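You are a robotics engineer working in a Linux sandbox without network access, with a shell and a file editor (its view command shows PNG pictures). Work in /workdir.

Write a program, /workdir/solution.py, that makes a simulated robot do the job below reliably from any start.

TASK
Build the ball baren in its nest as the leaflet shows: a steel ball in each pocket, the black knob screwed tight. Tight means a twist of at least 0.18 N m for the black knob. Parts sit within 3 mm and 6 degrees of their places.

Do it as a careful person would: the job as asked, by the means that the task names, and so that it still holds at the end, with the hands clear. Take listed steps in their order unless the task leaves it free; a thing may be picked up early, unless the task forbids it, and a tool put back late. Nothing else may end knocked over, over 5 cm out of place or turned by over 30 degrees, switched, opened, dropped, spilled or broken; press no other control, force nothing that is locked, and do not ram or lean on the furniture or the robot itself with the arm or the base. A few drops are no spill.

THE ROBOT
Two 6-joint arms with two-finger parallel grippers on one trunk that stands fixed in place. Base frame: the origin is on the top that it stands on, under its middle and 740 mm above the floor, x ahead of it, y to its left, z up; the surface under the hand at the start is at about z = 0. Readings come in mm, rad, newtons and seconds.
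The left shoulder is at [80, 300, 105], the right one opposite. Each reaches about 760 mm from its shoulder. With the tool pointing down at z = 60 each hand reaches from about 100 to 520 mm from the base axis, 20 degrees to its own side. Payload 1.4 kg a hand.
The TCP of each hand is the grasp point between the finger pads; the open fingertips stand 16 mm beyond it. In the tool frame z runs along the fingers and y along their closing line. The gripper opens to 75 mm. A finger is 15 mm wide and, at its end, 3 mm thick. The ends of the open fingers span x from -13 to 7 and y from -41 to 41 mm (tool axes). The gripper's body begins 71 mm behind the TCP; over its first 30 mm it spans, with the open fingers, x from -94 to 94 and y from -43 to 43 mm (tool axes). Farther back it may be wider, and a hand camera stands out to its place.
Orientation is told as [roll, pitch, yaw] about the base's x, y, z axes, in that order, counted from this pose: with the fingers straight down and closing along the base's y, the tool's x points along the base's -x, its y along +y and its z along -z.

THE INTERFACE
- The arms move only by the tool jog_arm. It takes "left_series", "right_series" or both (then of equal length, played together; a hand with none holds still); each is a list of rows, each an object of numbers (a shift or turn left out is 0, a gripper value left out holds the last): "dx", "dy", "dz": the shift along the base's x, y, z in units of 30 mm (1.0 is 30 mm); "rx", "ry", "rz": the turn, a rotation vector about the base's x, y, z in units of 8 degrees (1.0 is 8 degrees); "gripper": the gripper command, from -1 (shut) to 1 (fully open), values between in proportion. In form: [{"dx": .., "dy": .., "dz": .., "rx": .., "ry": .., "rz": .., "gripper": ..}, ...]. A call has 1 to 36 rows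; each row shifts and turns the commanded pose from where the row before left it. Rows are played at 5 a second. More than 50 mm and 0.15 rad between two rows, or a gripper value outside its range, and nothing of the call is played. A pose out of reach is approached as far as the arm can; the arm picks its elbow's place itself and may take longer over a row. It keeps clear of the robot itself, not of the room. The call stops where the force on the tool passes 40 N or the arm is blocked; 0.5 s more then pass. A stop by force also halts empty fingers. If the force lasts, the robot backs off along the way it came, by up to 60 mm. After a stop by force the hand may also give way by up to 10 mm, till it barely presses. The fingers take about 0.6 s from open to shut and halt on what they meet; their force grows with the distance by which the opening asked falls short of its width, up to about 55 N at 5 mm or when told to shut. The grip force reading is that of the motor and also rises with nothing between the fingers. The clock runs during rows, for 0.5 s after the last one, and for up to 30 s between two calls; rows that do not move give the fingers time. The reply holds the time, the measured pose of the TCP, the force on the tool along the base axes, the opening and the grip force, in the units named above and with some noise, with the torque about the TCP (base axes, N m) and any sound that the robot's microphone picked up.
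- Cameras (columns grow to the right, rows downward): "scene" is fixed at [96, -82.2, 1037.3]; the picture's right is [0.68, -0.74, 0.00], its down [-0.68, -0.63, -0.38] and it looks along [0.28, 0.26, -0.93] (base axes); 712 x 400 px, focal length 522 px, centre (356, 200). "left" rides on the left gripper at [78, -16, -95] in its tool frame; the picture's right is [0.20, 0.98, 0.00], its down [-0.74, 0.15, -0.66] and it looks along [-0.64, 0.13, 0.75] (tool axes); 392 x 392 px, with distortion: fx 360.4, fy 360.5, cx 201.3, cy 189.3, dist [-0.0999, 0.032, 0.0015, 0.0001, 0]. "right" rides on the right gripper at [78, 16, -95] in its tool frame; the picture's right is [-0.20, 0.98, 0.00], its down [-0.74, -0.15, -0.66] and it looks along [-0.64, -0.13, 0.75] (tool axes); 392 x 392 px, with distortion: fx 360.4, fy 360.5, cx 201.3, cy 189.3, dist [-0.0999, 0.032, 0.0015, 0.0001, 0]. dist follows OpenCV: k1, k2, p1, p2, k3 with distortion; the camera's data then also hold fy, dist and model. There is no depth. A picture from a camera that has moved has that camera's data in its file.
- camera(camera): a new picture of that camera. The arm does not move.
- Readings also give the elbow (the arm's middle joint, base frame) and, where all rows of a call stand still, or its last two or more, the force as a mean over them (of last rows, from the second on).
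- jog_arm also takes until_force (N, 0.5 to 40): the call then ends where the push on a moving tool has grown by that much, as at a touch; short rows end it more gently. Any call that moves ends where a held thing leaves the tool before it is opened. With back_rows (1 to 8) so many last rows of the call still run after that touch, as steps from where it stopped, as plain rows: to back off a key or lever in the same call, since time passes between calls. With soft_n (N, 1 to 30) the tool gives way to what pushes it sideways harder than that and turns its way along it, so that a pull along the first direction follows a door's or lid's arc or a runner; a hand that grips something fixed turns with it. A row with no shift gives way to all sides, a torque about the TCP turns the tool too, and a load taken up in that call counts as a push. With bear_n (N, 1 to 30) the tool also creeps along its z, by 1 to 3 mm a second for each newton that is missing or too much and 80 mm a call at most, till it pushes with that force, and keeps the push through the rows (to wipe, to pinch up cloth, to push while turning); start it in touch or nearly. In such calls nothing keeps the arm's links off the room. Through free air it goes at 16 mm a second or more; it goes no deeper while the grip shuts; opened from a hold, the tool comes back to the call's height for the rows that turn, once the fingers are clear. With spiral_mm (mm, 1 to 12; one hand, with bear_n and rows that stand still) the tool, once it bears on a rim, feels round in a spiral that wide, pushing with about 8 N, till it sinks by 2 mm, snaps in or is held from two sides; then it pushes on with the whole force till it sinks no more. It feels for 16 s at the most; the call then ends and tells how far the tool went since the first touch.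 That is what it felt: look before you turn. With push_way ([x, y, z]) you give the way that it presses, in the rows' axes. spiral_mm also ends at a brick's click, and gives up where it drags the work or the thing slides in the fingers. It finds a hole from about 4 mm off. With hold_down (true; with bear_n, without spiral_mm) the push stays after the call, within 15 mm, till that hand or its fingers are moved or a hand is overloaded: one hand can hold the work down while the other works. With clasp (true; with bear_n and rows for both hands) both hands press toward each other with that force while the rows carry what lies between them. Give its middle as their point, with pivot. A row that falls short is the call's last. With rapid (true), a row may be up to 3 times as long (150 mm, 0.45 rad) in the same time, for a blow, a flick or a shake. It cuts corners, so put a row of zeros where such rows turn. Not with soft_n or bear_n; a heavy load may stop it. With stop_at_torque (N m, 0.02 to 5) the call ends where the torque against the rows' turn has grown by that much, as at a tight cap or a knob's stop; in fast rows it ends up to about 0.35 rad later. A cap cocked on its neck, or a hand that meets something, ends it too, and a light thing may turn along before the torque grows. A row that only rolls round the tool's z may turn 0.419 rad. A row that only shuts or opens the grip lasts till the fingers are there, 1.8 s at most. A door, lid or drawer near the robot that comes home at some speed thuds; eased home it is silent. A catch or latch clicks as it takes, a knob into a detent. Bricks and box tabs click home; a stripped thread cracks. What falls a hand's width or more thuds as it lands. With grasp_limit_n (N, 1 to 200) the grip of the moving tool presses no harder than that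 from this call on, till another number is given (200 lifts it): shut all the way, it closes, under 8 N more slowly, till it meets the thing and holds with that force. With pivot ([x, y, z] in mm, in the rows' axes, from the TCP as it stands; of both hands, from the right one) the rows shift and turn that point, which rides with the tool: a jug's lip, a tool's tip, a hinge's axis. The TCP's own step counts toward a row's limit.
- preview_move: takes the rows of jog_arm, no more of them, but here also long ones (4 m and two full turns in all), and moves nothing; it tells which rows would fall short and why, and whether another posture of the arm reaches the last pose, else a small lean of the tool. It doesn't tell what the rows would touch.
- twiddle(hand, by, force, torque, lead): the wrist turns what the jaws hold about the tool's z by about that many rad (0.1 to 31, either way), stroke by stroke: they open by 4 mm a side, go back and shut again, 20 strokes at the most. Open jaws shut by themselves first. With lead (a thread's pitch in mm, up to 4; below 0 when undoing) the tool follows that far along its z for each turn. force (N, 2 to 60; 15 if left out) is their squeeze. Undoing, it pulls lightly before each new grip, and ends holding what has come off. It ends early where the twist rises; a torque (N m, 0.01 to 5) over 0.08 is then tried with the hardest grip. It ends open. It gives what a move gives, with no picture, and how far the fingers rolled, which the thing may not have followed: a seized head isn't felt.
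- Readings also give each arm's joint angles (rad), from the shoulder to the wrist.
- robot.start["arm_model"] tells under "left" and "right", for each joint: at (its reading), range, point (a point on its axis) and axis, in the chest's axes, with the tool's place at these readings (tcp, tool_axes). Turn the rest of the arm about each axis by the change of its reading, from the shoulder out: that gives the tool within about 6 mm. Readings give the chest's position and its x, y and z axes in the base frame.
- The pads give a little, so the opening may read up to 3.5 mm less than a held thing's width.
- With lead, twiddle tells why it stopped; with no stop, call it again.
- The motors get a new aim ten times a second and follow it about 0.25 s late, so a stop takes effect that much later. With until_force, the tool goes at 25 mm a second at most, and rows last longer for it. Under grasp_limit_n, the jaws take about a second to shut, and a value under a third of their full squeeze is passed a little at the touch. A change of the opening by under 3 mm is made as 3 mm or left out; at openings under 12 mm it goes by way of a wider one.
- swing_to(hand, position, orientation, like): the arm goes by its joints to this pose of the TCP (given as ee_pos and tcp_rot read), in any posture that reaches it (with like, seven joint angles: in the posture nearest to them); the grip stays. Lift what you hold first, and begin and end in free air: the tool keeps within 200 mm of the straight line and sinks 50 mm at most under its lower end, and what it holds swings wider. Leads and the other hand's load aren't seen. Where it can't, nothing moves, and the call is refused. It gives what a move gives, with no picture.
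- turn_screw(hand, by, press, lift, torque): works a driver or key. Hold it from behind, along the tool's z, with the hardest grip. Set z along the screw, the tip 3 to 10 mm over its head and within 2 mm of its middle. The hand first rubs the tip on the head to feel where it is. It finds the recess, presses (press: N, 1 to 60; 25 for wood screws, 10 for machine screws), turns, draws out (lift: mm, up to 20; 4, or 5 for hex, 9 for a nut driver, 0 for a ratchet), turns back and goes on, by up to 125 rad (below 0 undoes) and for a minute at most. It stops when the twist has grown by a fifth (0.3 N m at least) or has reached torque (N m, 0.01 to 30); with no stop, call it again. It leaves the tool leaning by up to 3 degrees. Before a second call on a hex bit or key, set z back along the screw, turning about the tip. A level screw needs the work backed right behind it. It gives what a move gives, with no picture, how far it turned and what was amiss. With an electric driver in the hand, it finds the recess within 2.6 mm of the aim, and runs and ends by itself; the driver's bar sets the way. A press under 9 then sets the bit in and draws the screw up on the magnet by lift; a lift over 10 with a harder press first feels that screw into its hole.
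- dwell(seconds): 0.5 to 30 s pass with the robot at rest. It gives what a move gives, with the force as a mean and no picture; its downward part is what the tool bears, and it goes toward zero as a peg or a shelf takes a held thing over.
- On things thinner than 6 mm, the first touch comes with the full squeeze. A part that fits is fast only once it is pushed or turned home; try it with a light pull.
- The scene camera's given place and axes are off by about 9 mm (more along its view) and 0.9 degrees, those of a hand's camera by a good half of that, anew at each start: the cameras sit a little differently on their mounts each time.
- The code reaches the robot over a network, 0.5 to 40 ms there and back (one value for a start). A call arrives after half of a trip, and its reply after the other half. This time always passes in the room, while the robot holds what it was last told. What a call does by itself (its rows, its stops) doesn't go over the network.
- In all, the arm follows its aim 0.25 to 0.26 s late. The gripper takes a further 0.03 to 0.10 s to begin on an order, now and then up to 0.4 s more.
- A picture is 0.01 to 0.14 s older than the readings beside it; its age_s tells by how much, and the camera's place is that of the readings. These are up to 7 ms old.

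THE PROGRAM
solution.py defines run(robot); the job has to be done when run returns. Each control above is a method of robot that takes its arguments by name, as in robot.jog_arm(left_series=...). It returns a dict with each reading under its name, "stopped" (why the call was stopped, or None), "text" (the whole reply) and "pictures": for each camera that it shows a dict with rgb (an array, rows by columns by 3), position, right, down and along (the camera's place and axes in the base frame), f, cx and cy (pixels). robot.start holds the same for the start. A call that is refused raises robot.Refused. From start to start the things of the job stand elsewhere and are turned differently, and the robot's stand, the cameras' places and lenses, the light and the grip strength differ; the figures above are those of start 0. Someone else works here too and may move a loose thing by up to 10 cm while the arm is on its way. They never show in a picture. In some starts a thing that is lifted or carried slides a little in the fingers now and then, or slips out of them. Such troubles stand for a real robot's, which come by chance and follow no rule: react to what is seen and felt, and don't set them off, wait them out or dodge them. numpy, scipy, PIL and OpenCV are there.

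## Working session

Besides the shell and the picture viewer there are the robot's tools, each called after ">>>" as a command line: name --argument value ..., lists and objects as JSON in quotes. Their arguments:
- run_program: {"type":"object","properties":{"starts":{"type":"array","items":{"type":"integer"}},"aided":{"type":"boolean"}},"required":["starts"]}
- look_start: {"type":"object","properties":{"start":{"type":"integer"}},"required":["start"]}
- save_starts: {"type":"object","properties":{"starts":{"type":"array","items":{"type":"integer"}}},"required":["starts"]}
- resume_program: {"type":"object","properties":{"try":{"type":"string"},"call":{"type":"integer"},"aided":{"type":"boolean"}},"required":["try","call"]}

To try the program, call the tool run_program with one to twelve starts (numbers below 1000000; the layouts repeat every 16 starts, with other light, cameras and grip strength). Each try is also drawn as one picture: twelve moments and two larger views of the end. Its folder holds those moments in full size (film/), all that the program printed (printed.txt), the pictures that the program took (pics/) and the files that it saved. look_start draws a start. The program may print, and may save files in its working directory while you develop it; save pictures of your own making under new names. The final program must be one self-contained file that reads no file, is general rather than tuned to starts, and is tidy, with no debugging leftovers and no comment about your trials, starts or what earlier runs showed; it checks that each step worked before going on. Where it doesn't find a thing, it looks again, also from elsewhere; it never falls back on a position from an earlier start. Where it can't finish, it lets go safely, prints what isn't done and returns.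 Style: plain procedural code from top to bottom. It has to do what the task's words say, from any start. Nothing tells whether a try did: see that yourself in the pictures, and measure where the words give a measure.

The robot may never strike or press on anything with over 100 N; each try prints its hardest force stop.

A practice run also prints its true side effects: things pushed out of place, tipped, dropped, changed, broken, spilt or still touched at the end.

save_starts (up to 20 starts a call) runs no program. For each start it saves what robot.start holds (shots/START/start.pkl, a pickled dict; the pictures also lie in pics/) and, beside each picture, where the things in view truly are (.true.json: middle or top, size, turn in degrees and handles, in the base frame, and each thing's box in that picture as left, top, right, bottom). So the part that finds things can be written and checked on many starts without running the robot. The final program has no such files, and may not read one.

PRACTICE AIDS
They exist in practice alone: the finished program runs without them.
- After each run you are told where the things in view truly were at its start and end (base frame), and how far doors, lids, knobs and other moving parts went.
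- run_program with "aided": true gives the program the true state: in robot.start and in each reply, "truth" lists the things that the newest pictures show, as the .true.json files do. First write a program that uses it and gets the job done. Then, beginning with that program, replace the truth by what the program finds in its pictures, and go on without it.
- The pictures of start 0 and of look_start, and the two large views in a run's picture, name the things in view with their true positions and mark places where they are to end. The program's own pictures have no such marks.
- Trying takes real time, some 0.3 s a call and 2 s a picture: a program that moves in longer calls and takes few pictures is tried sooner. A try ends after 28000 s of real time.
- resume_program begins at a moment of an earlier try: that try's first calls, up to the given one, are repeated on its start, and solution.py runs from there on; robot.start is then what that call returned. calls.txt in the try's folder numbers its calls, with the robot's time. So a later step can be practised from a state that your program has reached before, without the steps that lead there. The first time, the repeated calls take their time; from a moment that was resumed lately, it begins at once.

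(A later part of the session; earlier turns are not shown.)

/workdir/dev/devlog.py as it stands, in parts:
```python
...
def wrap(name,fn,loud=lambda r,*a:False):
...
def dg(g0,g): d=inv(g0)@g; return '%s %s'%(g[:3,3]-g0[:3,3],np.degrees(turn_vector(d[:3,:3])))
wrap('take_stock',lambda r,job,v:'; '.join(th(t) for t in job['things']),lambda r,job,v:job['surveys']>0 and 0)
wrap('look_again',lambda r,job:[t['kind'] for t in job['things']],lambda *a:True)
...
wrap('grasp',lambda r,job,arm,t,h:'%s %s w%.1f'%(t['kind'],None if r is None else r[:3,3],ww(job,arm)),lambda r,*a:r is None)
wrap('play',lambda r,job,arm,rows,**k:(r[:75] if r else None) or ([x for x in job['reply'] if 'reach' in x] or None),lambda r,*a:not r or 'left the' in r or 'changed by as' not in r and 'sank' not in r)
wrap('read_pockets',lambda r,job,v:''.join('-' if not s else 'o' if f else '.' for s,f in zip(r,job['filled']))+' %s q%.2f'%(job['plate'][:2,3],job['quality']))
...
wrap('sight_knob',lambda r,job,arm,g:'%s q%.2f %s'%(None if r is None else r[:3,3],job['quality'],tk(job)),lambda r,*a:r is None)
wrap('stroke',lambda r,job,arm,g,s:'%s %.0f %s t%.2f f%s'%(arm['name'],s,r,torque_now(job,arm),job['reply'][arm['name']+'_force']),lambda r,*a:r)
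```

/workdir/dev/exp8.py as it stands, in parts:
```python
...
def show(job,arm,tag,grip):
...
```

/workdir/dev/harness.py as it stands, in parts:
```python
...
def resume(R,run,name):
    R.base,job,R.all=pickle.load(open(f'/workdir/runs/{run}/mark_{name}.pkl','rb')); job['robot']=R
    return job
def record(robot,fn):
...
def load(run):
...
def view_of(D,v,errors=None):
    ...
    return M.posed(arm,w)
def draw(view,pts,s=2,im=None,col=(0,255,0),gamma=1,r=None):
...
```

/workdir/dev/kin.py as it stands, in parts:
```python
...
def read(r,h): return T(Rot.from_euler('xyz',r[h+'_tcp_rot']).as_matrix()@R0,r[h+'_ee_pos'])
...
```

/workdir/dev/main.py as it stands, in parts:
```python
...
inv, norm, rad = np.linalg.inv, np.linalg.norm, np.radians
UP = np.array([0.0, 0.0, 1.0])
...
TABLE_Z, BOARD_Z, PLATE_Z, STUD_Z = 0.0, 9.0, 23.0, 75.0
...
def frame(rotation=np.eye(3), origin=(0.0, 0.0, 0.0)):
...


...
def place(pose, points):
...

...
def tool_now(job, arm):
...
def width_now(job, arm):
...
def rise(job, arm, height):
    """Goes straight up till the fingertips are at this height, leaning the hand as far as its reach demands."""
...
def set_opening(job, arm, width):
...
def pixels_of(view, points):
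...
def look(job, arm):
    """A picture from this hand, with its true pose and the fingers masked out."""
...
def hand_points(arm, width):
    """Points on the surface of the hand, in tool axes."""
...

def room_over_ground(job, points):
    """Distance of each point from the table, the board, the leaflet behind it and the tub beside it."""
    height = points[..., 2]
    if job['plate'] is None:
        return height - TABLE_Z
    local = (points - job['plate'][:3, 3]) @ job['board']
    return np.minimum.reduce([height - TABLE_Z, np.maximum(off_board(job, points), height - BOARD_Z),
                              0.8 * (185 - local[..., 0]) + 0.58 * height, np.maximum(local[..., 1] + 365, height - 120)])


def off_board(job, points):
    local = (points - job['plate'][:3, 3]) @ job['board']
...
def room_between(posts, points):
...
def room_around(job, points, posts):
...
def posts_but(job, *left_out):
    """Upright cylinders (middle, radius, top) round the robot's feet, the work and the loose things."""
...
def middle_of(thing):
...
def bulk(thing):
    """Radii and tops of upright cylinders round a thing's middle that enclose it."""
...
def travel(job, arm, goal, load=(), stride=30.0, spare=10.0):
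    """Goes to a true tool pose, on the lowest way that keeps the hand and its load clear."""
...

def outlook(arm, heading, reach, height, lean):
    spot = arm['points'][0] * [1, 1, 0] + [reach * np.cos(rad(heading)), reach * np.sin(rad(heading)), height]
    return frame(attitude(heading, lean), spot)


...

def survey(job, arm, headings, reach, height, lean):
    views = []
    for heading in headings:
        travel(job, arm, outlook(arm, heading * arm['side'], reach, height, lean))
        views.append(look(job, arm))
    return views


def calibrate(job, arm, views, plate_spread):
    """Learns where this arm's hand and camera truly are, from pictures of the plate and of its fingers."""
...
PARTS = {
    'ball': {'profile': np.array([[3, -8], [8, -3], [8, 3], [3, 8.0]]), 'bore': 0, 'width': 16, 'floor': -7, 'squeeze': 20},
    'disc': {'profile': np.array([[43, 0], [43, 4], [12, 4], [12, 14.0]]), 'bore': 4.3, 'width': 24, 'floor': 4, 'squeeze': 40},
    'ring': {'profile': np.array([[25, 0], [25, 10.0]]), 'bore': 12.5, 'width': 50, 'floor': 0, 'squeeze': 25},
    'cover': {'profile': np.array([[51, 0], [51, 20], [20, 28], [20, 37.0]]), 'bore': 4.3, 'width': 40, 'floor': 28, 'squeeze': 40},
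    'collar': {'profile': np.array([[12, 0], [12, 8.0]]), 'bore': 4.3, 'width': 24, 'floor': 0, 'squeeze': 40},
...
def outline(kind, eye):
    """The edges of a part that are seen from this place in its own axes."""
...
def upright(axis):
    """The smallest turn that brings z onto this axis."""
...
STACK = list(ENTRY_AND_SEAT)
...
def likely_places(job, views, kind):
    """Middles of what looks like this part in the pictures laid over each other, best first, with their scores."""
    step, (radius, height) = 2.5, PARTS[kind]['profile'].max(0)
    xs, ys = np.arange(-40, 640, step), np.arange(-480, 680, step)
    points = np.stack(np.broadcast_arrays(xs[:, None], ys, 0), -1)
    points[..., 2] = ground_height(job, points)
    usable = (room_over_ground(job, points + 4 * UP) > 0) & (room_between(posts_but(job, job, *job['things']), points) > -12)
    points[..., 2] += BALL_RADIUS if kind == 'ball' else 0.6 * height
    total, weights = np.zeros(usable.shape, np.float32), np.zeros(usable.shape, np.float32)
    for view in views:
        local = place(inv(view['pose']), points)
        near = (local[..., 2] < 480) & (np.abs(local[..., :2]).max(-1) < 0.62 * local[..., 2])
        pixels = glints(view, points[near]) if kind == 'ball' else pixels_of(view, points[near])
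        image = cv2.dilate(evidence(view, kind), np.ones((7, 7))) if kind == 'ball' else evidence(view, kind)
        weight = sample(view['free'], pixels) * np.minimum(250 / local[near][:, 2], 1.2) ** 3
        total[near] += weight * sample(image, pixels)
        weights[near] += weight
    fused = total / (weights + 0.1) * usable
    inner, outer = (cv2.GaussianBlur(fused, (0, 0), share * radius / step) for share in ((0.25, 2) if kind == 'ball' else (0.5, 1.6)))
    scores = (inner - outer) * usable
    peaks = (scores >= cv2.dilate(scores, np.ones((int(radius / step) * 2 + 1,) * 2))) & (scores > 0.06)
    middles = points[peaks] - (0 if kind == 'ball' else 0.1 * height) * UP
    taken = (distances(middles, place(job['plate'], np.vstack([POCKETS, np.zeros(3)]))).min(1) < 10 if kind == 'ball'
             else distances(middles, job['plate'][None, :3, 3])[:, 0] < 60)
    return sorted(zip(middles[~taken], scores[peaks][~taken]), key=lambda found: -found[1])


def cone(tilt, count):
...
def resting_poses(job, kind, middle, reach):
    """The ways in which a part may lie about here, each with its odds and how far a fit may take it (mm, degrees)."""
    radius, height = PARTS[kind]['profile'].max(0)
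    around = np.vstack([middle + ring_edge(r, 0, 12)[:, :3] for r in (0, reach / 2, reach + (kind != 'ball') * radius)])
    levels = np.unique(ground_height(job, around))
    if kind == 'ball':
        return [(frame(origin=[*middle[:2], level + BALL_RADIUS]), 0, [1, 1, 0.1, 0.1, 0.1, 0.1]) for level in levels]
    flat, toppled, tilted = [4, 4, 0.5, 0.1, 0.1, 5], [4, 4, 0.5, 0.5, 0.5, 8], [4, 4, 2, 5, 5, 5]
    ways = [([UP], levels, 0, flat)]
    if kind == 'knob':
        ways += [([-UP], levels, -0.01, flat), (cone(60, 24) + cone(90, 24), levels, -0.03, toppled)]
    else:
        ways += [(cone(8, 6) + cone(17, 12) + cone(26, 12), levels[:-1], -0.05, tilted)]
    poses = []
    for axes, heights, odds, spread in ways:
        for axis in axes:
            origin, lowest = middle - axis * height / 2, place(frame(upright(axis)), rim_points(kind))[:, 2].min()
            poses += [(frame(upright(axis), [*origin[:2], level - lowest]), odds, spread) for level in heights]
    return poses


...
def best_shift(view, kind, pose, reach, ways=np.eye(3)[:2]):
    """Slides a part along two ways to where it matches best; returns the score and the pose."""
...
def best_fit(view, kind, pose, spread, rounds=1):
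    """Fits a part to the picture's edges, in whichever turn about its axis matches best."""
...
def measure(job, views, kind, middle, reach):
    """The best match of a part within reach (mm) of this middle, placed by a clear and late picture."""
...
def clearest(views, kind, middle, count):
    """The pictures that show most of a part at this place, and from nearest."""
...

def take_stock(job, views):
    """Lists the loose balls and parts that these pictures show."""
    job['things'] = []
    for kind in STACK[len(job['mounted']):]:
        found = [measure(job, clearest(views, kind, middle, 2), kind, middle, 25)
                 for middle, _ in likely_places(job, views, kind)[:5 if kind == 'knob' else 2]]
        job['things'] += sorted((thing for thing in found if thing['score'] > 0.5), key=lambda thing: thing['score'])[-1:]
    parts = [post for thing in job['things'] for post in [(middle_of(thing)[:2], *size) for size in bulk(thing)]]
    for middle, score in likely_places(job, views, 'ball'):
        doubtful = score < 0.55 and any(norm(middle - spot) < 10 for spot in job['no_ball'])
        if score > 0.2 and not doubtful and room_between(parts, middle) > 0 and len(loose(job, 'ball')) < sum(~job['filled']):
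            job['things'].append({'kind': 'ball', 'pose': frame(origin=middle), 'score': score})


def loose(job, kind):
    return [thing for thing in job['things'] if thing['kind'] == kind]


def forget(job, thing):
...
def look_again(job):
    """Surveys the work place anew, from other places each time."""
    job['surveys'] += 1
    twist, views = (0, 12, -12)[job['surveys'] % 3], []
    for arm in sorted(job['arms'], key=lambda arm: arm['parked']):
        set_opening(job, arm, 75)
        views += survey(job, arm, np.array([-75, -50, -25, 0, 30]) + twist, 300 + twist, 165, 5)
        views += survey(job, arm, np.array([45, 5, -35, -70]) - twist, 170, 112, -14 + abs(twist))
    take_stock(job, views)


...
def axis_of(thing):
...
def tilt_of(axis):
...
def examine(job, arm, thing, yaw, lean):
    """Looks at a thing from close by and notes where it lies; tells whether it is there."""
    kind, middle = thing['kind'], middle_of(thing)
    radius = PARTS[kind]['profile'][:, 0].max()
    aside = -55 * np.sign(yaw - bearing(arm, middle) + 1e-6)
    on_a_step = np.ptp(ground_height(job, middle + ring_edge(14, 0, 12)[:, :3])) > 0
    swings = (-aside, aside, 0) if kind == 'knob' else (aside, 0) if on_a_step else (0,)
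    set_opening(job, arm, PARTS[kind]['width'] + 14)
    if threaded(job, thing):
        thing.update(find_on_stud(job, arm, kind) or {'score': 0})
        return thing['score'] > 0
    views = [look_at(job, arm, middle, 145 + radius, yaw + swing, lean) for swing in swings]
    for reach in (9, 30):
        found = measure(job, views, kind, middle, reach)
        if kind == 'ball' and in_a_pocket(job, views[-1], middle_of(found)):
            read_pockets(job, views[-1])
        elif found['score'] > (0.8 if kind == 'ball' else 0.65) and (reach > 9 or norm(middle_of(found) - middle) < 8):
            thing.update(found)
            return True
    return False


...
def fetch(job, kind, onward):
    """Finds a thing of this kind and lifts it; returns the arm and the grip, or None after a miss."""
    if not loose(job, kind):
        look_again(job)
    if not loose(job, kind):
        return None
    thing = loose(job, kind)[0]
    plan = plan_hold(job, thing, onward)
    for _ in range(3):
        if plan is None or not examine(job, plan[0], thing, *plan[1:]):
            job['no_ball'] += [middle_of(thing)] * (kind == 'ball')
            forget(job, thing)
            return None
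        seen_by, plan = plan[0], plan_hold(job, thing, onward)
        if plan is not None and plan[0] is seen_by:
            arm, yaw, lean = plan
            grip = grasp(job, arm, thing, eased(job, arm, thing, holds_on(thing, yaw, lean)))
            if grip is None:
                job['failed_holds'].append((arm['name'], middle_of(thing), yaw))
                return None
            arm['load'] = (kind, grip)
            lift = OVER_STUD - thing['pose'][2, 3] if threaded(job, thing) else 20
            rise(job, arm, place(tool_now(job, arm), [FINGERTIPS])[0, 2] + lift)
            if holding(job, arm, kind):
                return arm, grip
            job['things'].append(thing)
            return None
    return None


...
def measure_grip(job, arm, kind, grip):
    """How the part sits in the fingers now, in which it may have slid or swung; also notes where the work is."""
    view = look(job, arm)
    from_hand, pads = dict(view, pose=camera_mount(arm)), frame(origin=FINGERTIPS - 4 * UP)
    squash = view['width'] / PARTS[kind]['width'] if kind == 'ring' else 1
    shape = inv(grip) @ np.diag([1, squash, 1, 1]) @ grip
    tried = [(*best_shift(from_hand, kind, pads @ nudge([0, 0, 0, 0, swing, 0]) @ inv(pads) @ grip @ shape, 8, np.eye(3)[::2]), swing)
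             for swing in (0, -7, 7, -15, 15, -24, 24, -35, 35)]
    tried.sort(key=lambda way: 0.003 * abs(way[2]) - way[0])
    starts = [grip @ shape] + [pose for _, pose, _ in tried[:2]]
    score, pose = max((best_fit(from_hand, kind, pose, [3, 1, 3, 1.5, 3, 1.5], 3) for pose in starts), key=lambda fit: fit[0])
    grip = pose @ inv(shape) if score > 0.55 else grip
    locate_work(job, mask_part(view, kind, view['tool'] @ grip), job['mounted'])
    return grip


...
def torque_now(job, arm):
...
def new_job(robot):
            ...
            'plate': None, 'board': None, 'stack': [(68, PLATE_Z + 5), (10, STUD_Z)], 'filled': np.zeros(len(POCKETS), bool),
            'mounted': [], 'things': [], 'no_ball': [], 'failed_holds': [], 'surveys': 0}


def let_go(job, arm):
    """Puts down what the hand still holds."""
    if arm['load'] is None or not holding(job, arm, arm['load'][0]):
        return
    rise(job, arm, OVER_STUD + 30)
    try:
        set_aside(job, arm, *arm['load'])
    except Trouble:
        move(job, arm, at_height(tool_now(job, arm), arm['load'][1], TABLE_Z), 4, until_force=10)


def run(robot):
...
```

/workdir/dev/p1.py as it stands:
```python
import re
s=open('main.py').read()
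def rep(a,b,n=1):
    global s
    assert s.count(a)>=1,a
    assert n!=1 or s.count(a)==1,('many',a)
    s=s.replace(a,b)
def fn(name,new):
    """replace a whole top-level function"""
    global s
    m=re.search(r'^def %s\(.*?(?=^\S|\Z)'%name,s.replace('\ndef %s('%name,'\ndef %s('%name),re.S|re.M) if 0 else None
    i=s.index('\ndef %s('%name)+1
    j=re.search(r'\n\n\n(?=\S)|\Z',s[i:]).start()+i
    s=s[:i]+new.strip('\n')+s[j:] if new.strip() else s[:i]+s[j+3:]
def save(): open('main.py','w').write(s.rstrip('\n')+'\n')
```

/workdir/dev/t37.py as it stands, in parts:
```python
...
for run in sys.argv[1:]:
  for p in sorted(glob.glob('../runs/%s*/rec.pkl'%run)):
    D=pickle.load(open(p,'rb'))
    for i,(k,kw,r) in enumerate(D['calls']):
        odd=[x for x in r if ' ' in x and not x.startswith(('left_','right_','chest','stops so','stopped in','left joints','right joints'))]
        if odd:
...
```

View /tmp/m.png

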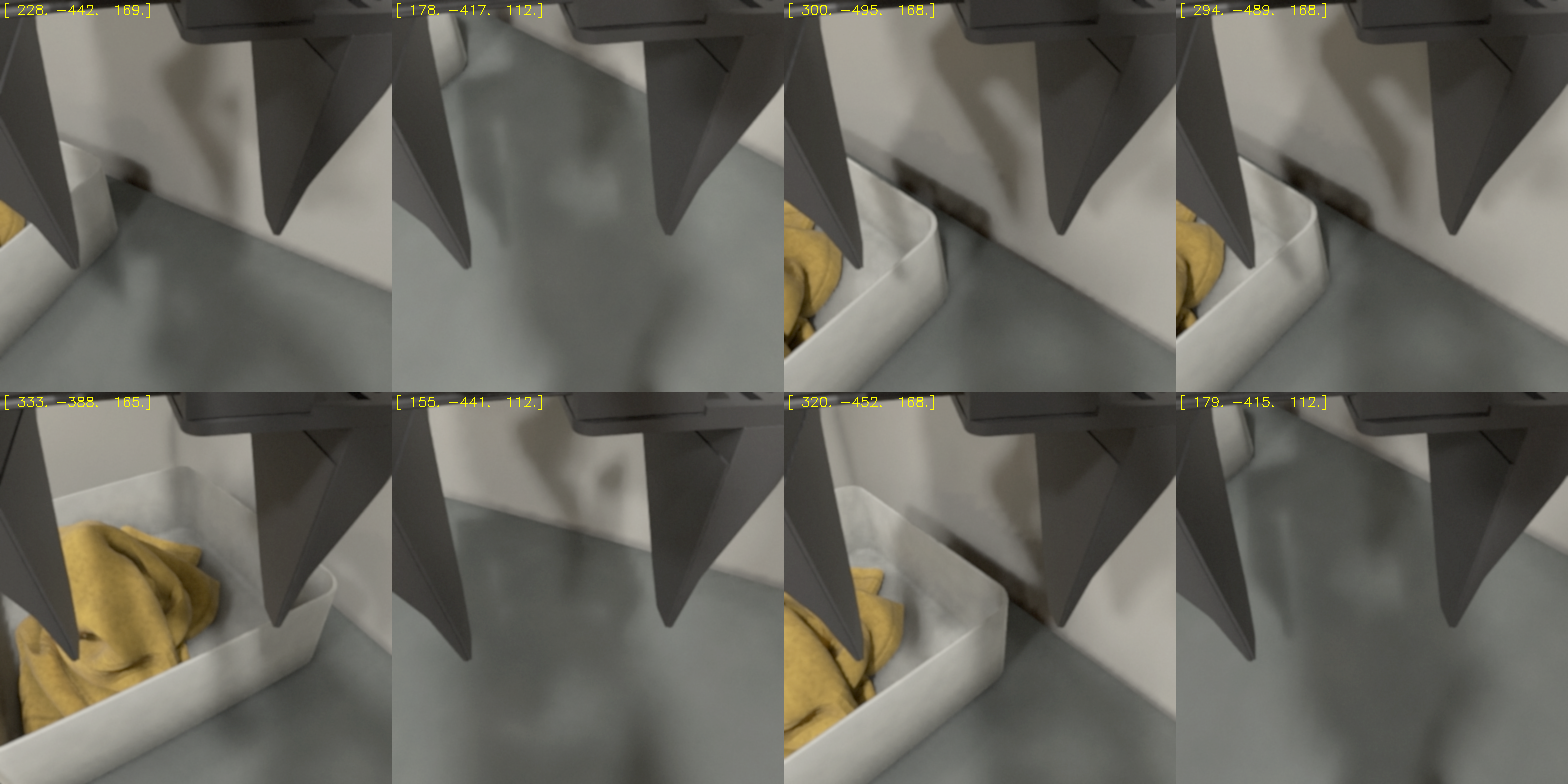

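```bash
cd /workdir/dev; cat > t35.py <<'E'
from t18 import *
import cv2
D=load('026_start0'); ims=[]
job=dict(D['job'])
V=[v for v in D['views'] if 423<v['call']<=429]
for v in V:
    w=view_of(D,v); job['plate']=v['plate']
    th=measure(job,[w],'knob',np.array([292,-16,31.]),9); print(th['score'],tilt_of(axis_of(th)))
    s,g=best_fit(w,'knob',th['pose'],[4,4,3,8,8,8],4); print(s,middle_of({'kind':'knob','pose':g}),tilt_of(g[:3,2]))
    e=outline('knob',(inv(g)@w['pose'])[:3,3]); x,y=(pixels_of(w,[g[:3,3]+15*g[:3,2]])[0]*4).astype(int)
    ims.append(draw(w,place(g,e[:,:3]),4,gamma=.5)[max(y-260,0):,x-260:x+260][:520])
cv2.imwrite('/tmp/m.png',np.hstack(ims))
for run in ('026_start6',):
  D=load(run); last=None
  for v in D['views']:
    b=[t['centre'][:2] for t in v['truth'] or [] if t['name']=='baren work board']
    if b and b!=last: print(v['call'],v['tag'][1][-2:],b); last=b
E
python t35.py; grep -h "find_hole\|thread_holds\|settle [3-9]\|grasp.*None" ../runs/026_start[069]/log.txt | cut -c1-220
```

```text
0.6448471454472475 90.25740050510115
0.8059403285975362 [289.9 -18.   31.2] 96.4972341879461
0.7126227802293152 90.03283304327428
0.705752244000297 [291.1 -18.3  31.6] 82.66018611352432
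0.7510700012812441 89.94031912904005
0.7442764480399666 [290.  -17.2  31.4] 92.58063409361043
6 ['get_bearings', 'survey'] [[325.0, 40.0]]
214 ['check_pockets', 'look_at'] [[321.0, 37.0]]
299 find_hole disc left True n3 (-0.2 1.3 z0.3) (-1.8 1.0 z0.1) (0.4 -0.7 z-5.4)
332 find_hole ring left True n5 (-0.8 -0.4 z0.7) (1.2 0.1 z0.9) (0.9 -1.2 z0.8) (0.4 0.9 z0.5) (-2.0 2.1 z-5.0)
365 find_hole cover right True n3 (-0.9 -1.9 z-1.2) (0.1 -0.1 z-1.3) (-0.5 0.0 z-7.8)
396 find_hole collar left True n2 (-2.0 1.3 z-0.7) (0.4 -0.9 z-7.2)
235 find_hole disc left True n1 (0.7 0.0 z-4.6)
266 find_hole ring left True n5 (-0.2 0.3 z0.2) (1.5 -0.9 z0.3) (-0.2 -1.3 z0.2) (1.1 0.7 z0.2) (-1.6 1.0 z-6.0)
295 find_hole cover right True n2 (-0.5 -0.9 z-0.8) (0.4 0.3 z-4.7)
317 find_hole collar right True n1 (-0.8 0.3 z-4.7)
382 thread_holds True [2.7 0.2 9. ] [-0.4 -0.6] f6 [-0.2  0.4] f2 [-0.3  0.2] f3 [([297.0, 37.0, 90.0], 100.0, 0), ([297.0, 37.0, 44.0], -90.0, 0)]
232 find_hole disc left True n1 (-0.1 -0.0 z-5.4)
268 find_hole ring left True n1 (-2.1 1.3 z-5.5)
298 find_hole cover right True n2 (-0.9 -0.8 z-1.9) (0.6 0.1 z-5.8)
325 find_hole collar right True n1 (-0.3 -1.4 z-6.6)
369 thread_holds True [3.9 0.5 9. ] [1.9 2.4] f10 [0.8 1. ] f8 [1.  3.6] f7 [([351.0, 39.0, 90.0], -113.0, 0), ([351.0, 39.0, 44.0], -91.0, 0)]
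```

View /tmp/m.png

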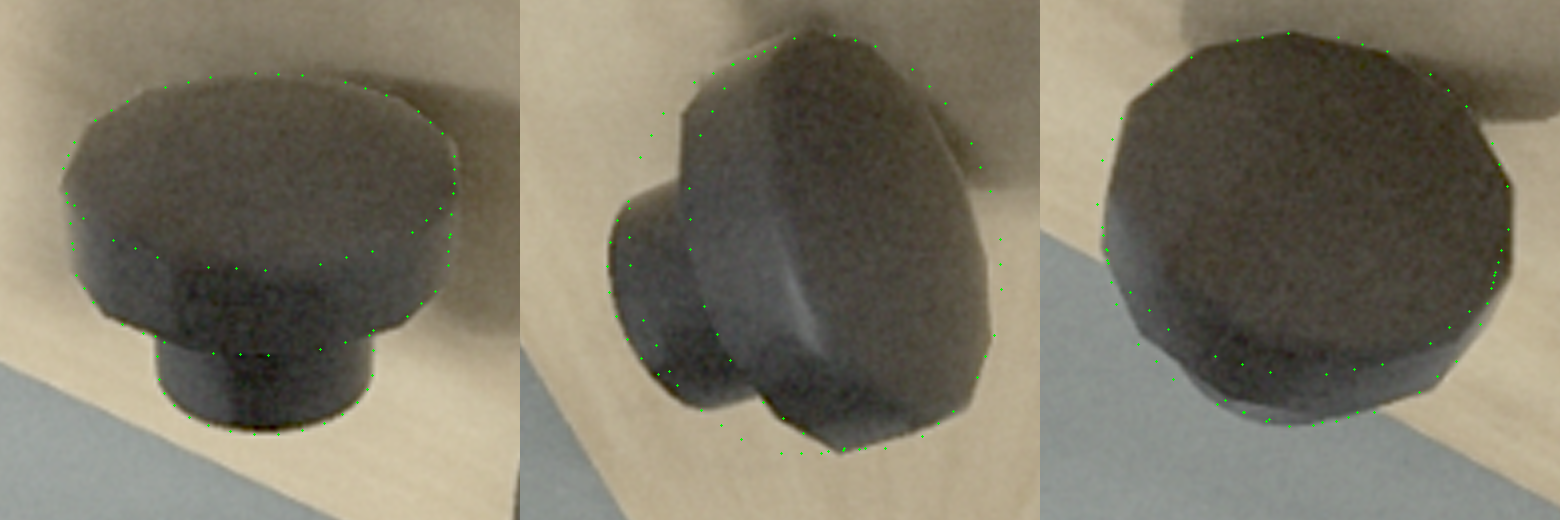

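```bash
cd /workdir/dev; cat > t38.py <<'E'
from t18 import *
S=[]
for run in ('026_start0','026_start6','026_start9','026_start3'):
    D=load(run); job=dict(D['job']); n=0
    for v in D['views']:
        T=[t for t in v['truth'] or [] if t['name']=='black knob']
        if not T or 'examine' not in v['tag'][1] and 'examine' not in v['tag'][1][0] and v['tag'][1][-1]!='look_at': continue
        K=[t for t in v['things'] if t['kind']=='knob']
        if not K: continue
        w=view_of(D,v); m=middle_of(K[0])
        px=pixels_of(w,[m])[0]
        if norm(w['pose'][:3,3]-m)>185 or abs(px[0]-200)>60 or not 40<px[1]<200 or norm(m[:2]-T[0]['centre'][:2])>15: continue
        n+=1
        if n>9: break
        tilt=T[0]['tilt']; axes=[UP] if tilt<5 else [-UP] if tilt>175 else cone(tilt,36)
        best=max((best_shift(w,'knob',frame(upright(a),np.r_[m[:2],T[0]['centre'][2]]-15.5*a),9) for a in axes),key=lambda x:x[0])
        S.append((w,best[1],tilt))
print([s[2] for s in S])
def score(P):
    PARTS['knob']['profile']=np.array(P,float); out=[]
    for w,p,t in S: out.append(best_fit(w,'knob',p,[4,4,1,.5,.5,8],2)[0])
    out=np.array(out); T=np.array([s[2] for s in S])
    return out.mean(),[(t,round(out[T==t].mean(),2)) for t in np.unique(T)]
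base=[[13,0],[13,14.5],[21.2,17.6],[21.2,28],[12,31]]
print(score(base))
for P in ([[13,0],[13,14.5],[21.2,17.6],[20.0,28],[12,31]],[[13,0],[13,14.5],[21.3,17],[20.0,28],[12,31]],[[13,0],[13,14.5],[21.3,18],[20.2,27],[12,31]],[[13,0],[13,14.5],[21.3,17.6],[20.2,29],[12,31]],[[13,0],[13,14.5],[21.3,16],[20.2,28],[12,31]],[[13,0],[13,14.5],[21.3,19],[20.6,28],[12,31]],[[13,0],[13,14.5],[20.2,17.6],[21.3,28],[12,31]],[[13,0],[13,14.5],[20.5,16.5],[21.3,27],[12,31]]):
    print(P,score(P))
E
python t38.py
```

```text
[180, 180, 180, 97, 97, 97, 97, 97, 97, 0, 0, 0, 0, 0, 0, 0, 0, 0]
(np.float64(0.916415707143283), [(np.int64(0), np.float64(0.98)), (np.int64(97), np.float64(0.83)), (np.int64(180), np.float64(0.89))])
[[13, 0], [13, 14.5], [21.2, 17.6], [20.0, 28], [12, 31]] (np.float64(0.8930367420875138), [(np.int64(0), np.float64(0.96)), (np.int64(97), np.float64(0.82)), (np.int64(180), np.float64(0.84))])
[[13, 0], [13, 14.5], [21.3, 17], [20.0, 28], [12, 31]] (np.float64(0.8815804742014282), [(np.int64(0), np.float64(0.94)), (np.int64(97), np.float64(0.81)), (np.int64(180), np.float64(0.84))])
[[13, 0], [13, 14.5], [21.3, 18], [20.2, 27], [12, 31]] (np.float64(0.8903521825491354), [(np.int64(0), np.float64(0.96)), (np.int64(97), np.float64(0.82)), (np.int64(180), np.float64(0.82))])
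[[13, 0], [13, 14.5], [21.3, 17.6], [20.2, 29], [12, 31]] (np.float64(0.8888568361912887), [(np.int64(0), np.float64(0.95)), (np.int64(97), np.float64(0.81)), (np.int64(180), np.float64(0.86))])
[[13, 0], [13, 14.5], [21.3, 16], [20.2, 28], [12, 31]] (np.float64(0.8705118965607119), [(np.int64(0), np.float64(0.95)), (np.int64(97), np.float64(0.79)), (np.int64(180), np.float64(0.79))])
[[13, 0], [13, 14.5], [21.3, 19], [20.6, 28], [12, 31]] (np.float64(0.8807896961183244), [(np.int64(0), np.float64(0.96)), (np.int64(97), np.float64(0.8)), (np.int64(180), np.float64(0.81))])
[[13, 0], [13, 14.5], [20.2, 17.6], [21.3, 28], [12, 31]] (np.float64(0.8776636567942968), [(np.int64(0), np.float64(0.94)), (np.int64(97), np.float64(0.81)), (np.int64(180), np.float64(0.81))])
[[13, 0], [13, 14.5], [20.5, 16.5], [21.3, 27], [12, 31]] (np.float64(0.8896162656669225), [(np.int64(0), np.float64(0.97)), (np.int64(97), np.float64(0.81)), (np.int64(180), np.float64(0.8))])
```

```bash
cd /workdir/dev; cat > e.py <<'E'
from p1 import *
rep("(cone(60, 24) + cone(90, 24), levels, -0.03, toppled)","(cone(60, 24) + cone(97, 24), levels, -0.03, toppled)")
rep("[4, 4, 0.5, 0.5, 0.5, 8], [4, 4, 2, 5, 5, 5]","[4, 4, 0.5, 1, 1, 8], [4, 4, 2, 5, 5, 5]")
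rep("squash = view['width'] / PARTS[kind]['width'] if","squash = (view['width'] + 0.5) / PARTS[kind]['width'] if")
fn('room_over_ground','''
def room_over_ground(job, points):
    """Distance of each point from the table, the board, the leaflet behind it and the tub and wall to its right."""
    height = points[..., 2]
    if job['plate'] is None:
        return height - TABLE_Z
    local = (points - job['plate'][:3, 3]) @ job['board']
    return np.minimum.reduce([height - TABLE_Z, np.maximum(off_board(job, points), height - BOARD_Z),
                              0.8 * (185 - local[..., 0]) + 0.58 * height, np.maximum(local[..., 1] + 365, height - 120),
                              local[..., 1] + 620])
''')
fn('survey','''
def survey(job, arm, headings, reach, height, lean):
    """Pictures from these headings, counted outward; the right arm keeps away from the wall."""
    views = []
    for heading in dict.fromkeys(np.minimum(headings, 60 if arm['side'] > 0 else 15)):
        travel(job, arm, outlook(arm, heading * arm['side'], reach, height, lean))
        views.append(look(job, arm))
    return views
''')
rep('''def outlook(arm,''','''def ready_fingers(job, arm, width):
    """Sets an empty hand's opening, higher up if there is no room for that here."""
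    points = np.vstack([hand_points(arm, between) for between in np.linspace(width_now(job, arm), width, 6)])
    if abs(width - arm['opening']) > 0.5 and room_around(job, place(tool_now(job, arm), points), posts_but(job)).min() < 8:
        rise(job, arm, STUD_Z + 12)
    set_opening(job, arm, width)


def outlook(arm,''')
rep('''        set_opening(job, arm, 75)
        views += survey''','''        ready_fingers(job, arm, 75)
        views += survey''')
rep('''    set_opening(job, arm, PARTS[kind]['width'] + 14)
    if threaded''','''    ready_fingers(job, arm, PARTS[kind]['width'] + 14)
    if threaded''')
rep('''    set_opening(job, arm, 75)
    middle, seen''','''    ready_fingers(job, arm, 75)
    middle, seen''')
rep('''        let_go(job, arm)
        set_opening(job, arm, 75)
''','''        let_go(job, arm)
''')
rep('''TABLE_Z), 4, until_force=10)
''','''TABLE_Z), 4, until_force=10)
        set_opening(job, arm, 75)
''')
rep("np.arange(-40, 640, step)","np.arange(20, 640, step)")
fn('take_stock','''
def take_stock(job, views):
    """Lists the loose balls and parts that these pictures show."""
    def doubts(kind, middle):
        return sum(other == kind and norm(middle - spot) < 12 for other, spot in job['not_found_at'])

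    job['things'] = []
    for kind in STACK[len(job['mounted']):]:
        found = [measure(job, clearest(views, kind, middle, 2), kind, middle, 25)
                 for middle, _ in likely_places(job, views, kind)[:5 if kind == 'knob' else 2]]
        found.sort(key=lambda thing: thing['score'] - 0.15 * doubts(kind, middle_of(thing)))
        job['things'] += [thing for thing in found if thing['score'] > 0.5][-1:]
    parts = [(middle_of(thing)[:2], *size) for thing in job['things'] for size in bulk(thing)]
    for middle, score in likely_places(job, views, 'ball'):
        sure = score > (0.55 if doubts('ball', middle) else 0.2)
        if sure and room_between(parts, middle) > 0 and len(loose(job, 'ball')) < sum(~job['filled']):
            job['things'].append({'kind': 'ball', 'pose': frame(origin=middle), 'score': score})
''')
rep("job['no_ball'] += [middle_of(thing)] * (kind == 'ball')","job['not_found_at'].append((kind, middle_of(thing)))")
rep("'no_ball': []","'not_found_at': []")
save()
E
python e.py; python - <<'E'
s=open('devlog.py').read()
s=s.replace("[x for x in job['reply'] if 'reach' in x]","[x for x in job['reply'] if 'reach' in x or 'leant' in x or 'heard' in x or 'sound' in x]").replace("'sank' not in r)","'sank' not in r and 'torque grew' not in r)")
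s=s.replace("wrap('stroke',lambda r,job,arm,g,s:'%s %.0f %s t%.2f f%s'%(arm['name'],s,r,torque_now(job,arm),job['reply'][arm['name']+'_force']),lambda r,*a:r)","wrap('stroke',lambda r,job,arm,g,s:'%s %.0f %s t%.2f f%s'%(arm['name'],s,r,torque_now(job,arm),job['reply'][arm['name']+'_force']))")
open('devlog.py','w').write(s)
s=open('harness.py').read()
s=s.replace("job['robot']=R\n    return job","job['robot']=R; job['reply']=R.start; job.setdefault('not_found_at',[])\n    for a in job['arms']: a.setdefault('load',None)\n    return job")
open('harness.py','w').write(s)
E
cat > t39.py <<'E'
"""summary of runs: board moves, dabs, odd events"""
from t18 import *
import glob,re
for run in sys.argv[1:]:
  for p in sorted(glob.glob('../runs/%s*/rec.pkl'%run)):
    D=pickle.load(open(p,'rb')); L=open(p.replace('rec.pkl','log.txt')).read(); last=None; out=[]
    for v in D['views']:
        b=[t['centre'][:2] for t in v['truth'] or [] if t['name']=='baren work board']
        if b and (last is None or norm(np.subtract(b[0],last))>1.5): out.append((v['call'],v['tag'][1][-2],b[0])); last=b[0]
    print(p.split('/')[2],len(D['calls']),'dabs',re.findall(r'find_hole (\w+) \w+ \w+ n(\d+)',L),'pulls',L.count('thread_holds'),'strokes',L.count(' stroke '),re.findall(r'stroke .* True (t\S+)',L),'board',out[1:],'grasps',L.count('grasp ball'))
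    for i,(k,kw,r) in enumerate(D['calls']):
        odd=[x for x in r if ' ' in x and not x.startswith(('left_','right_','chest','stops so','stopped in','left joints','right joints','hardest'))]
        if odd: print('   ',i,odd,[r[x] for x in odd if r[x]])
E
python t39.py 026_start6 026_start9
```

```text
026_start6 461 dabs [('disc', '1'), ('ring', '5'), ('cover', '2'), ('collar', '1')] pulls 1 strokes 10 ['t0.65'] board [(214, 'check_pockets', [321.0, 37.0])] grasps 8
026_start9 451 dabs [('disc', '1'), ('ring', '1'), ('cover', '2'), ('collar', '1')] pulls 1 strokes 10 ['t0.63'] board [] grasps 8
```

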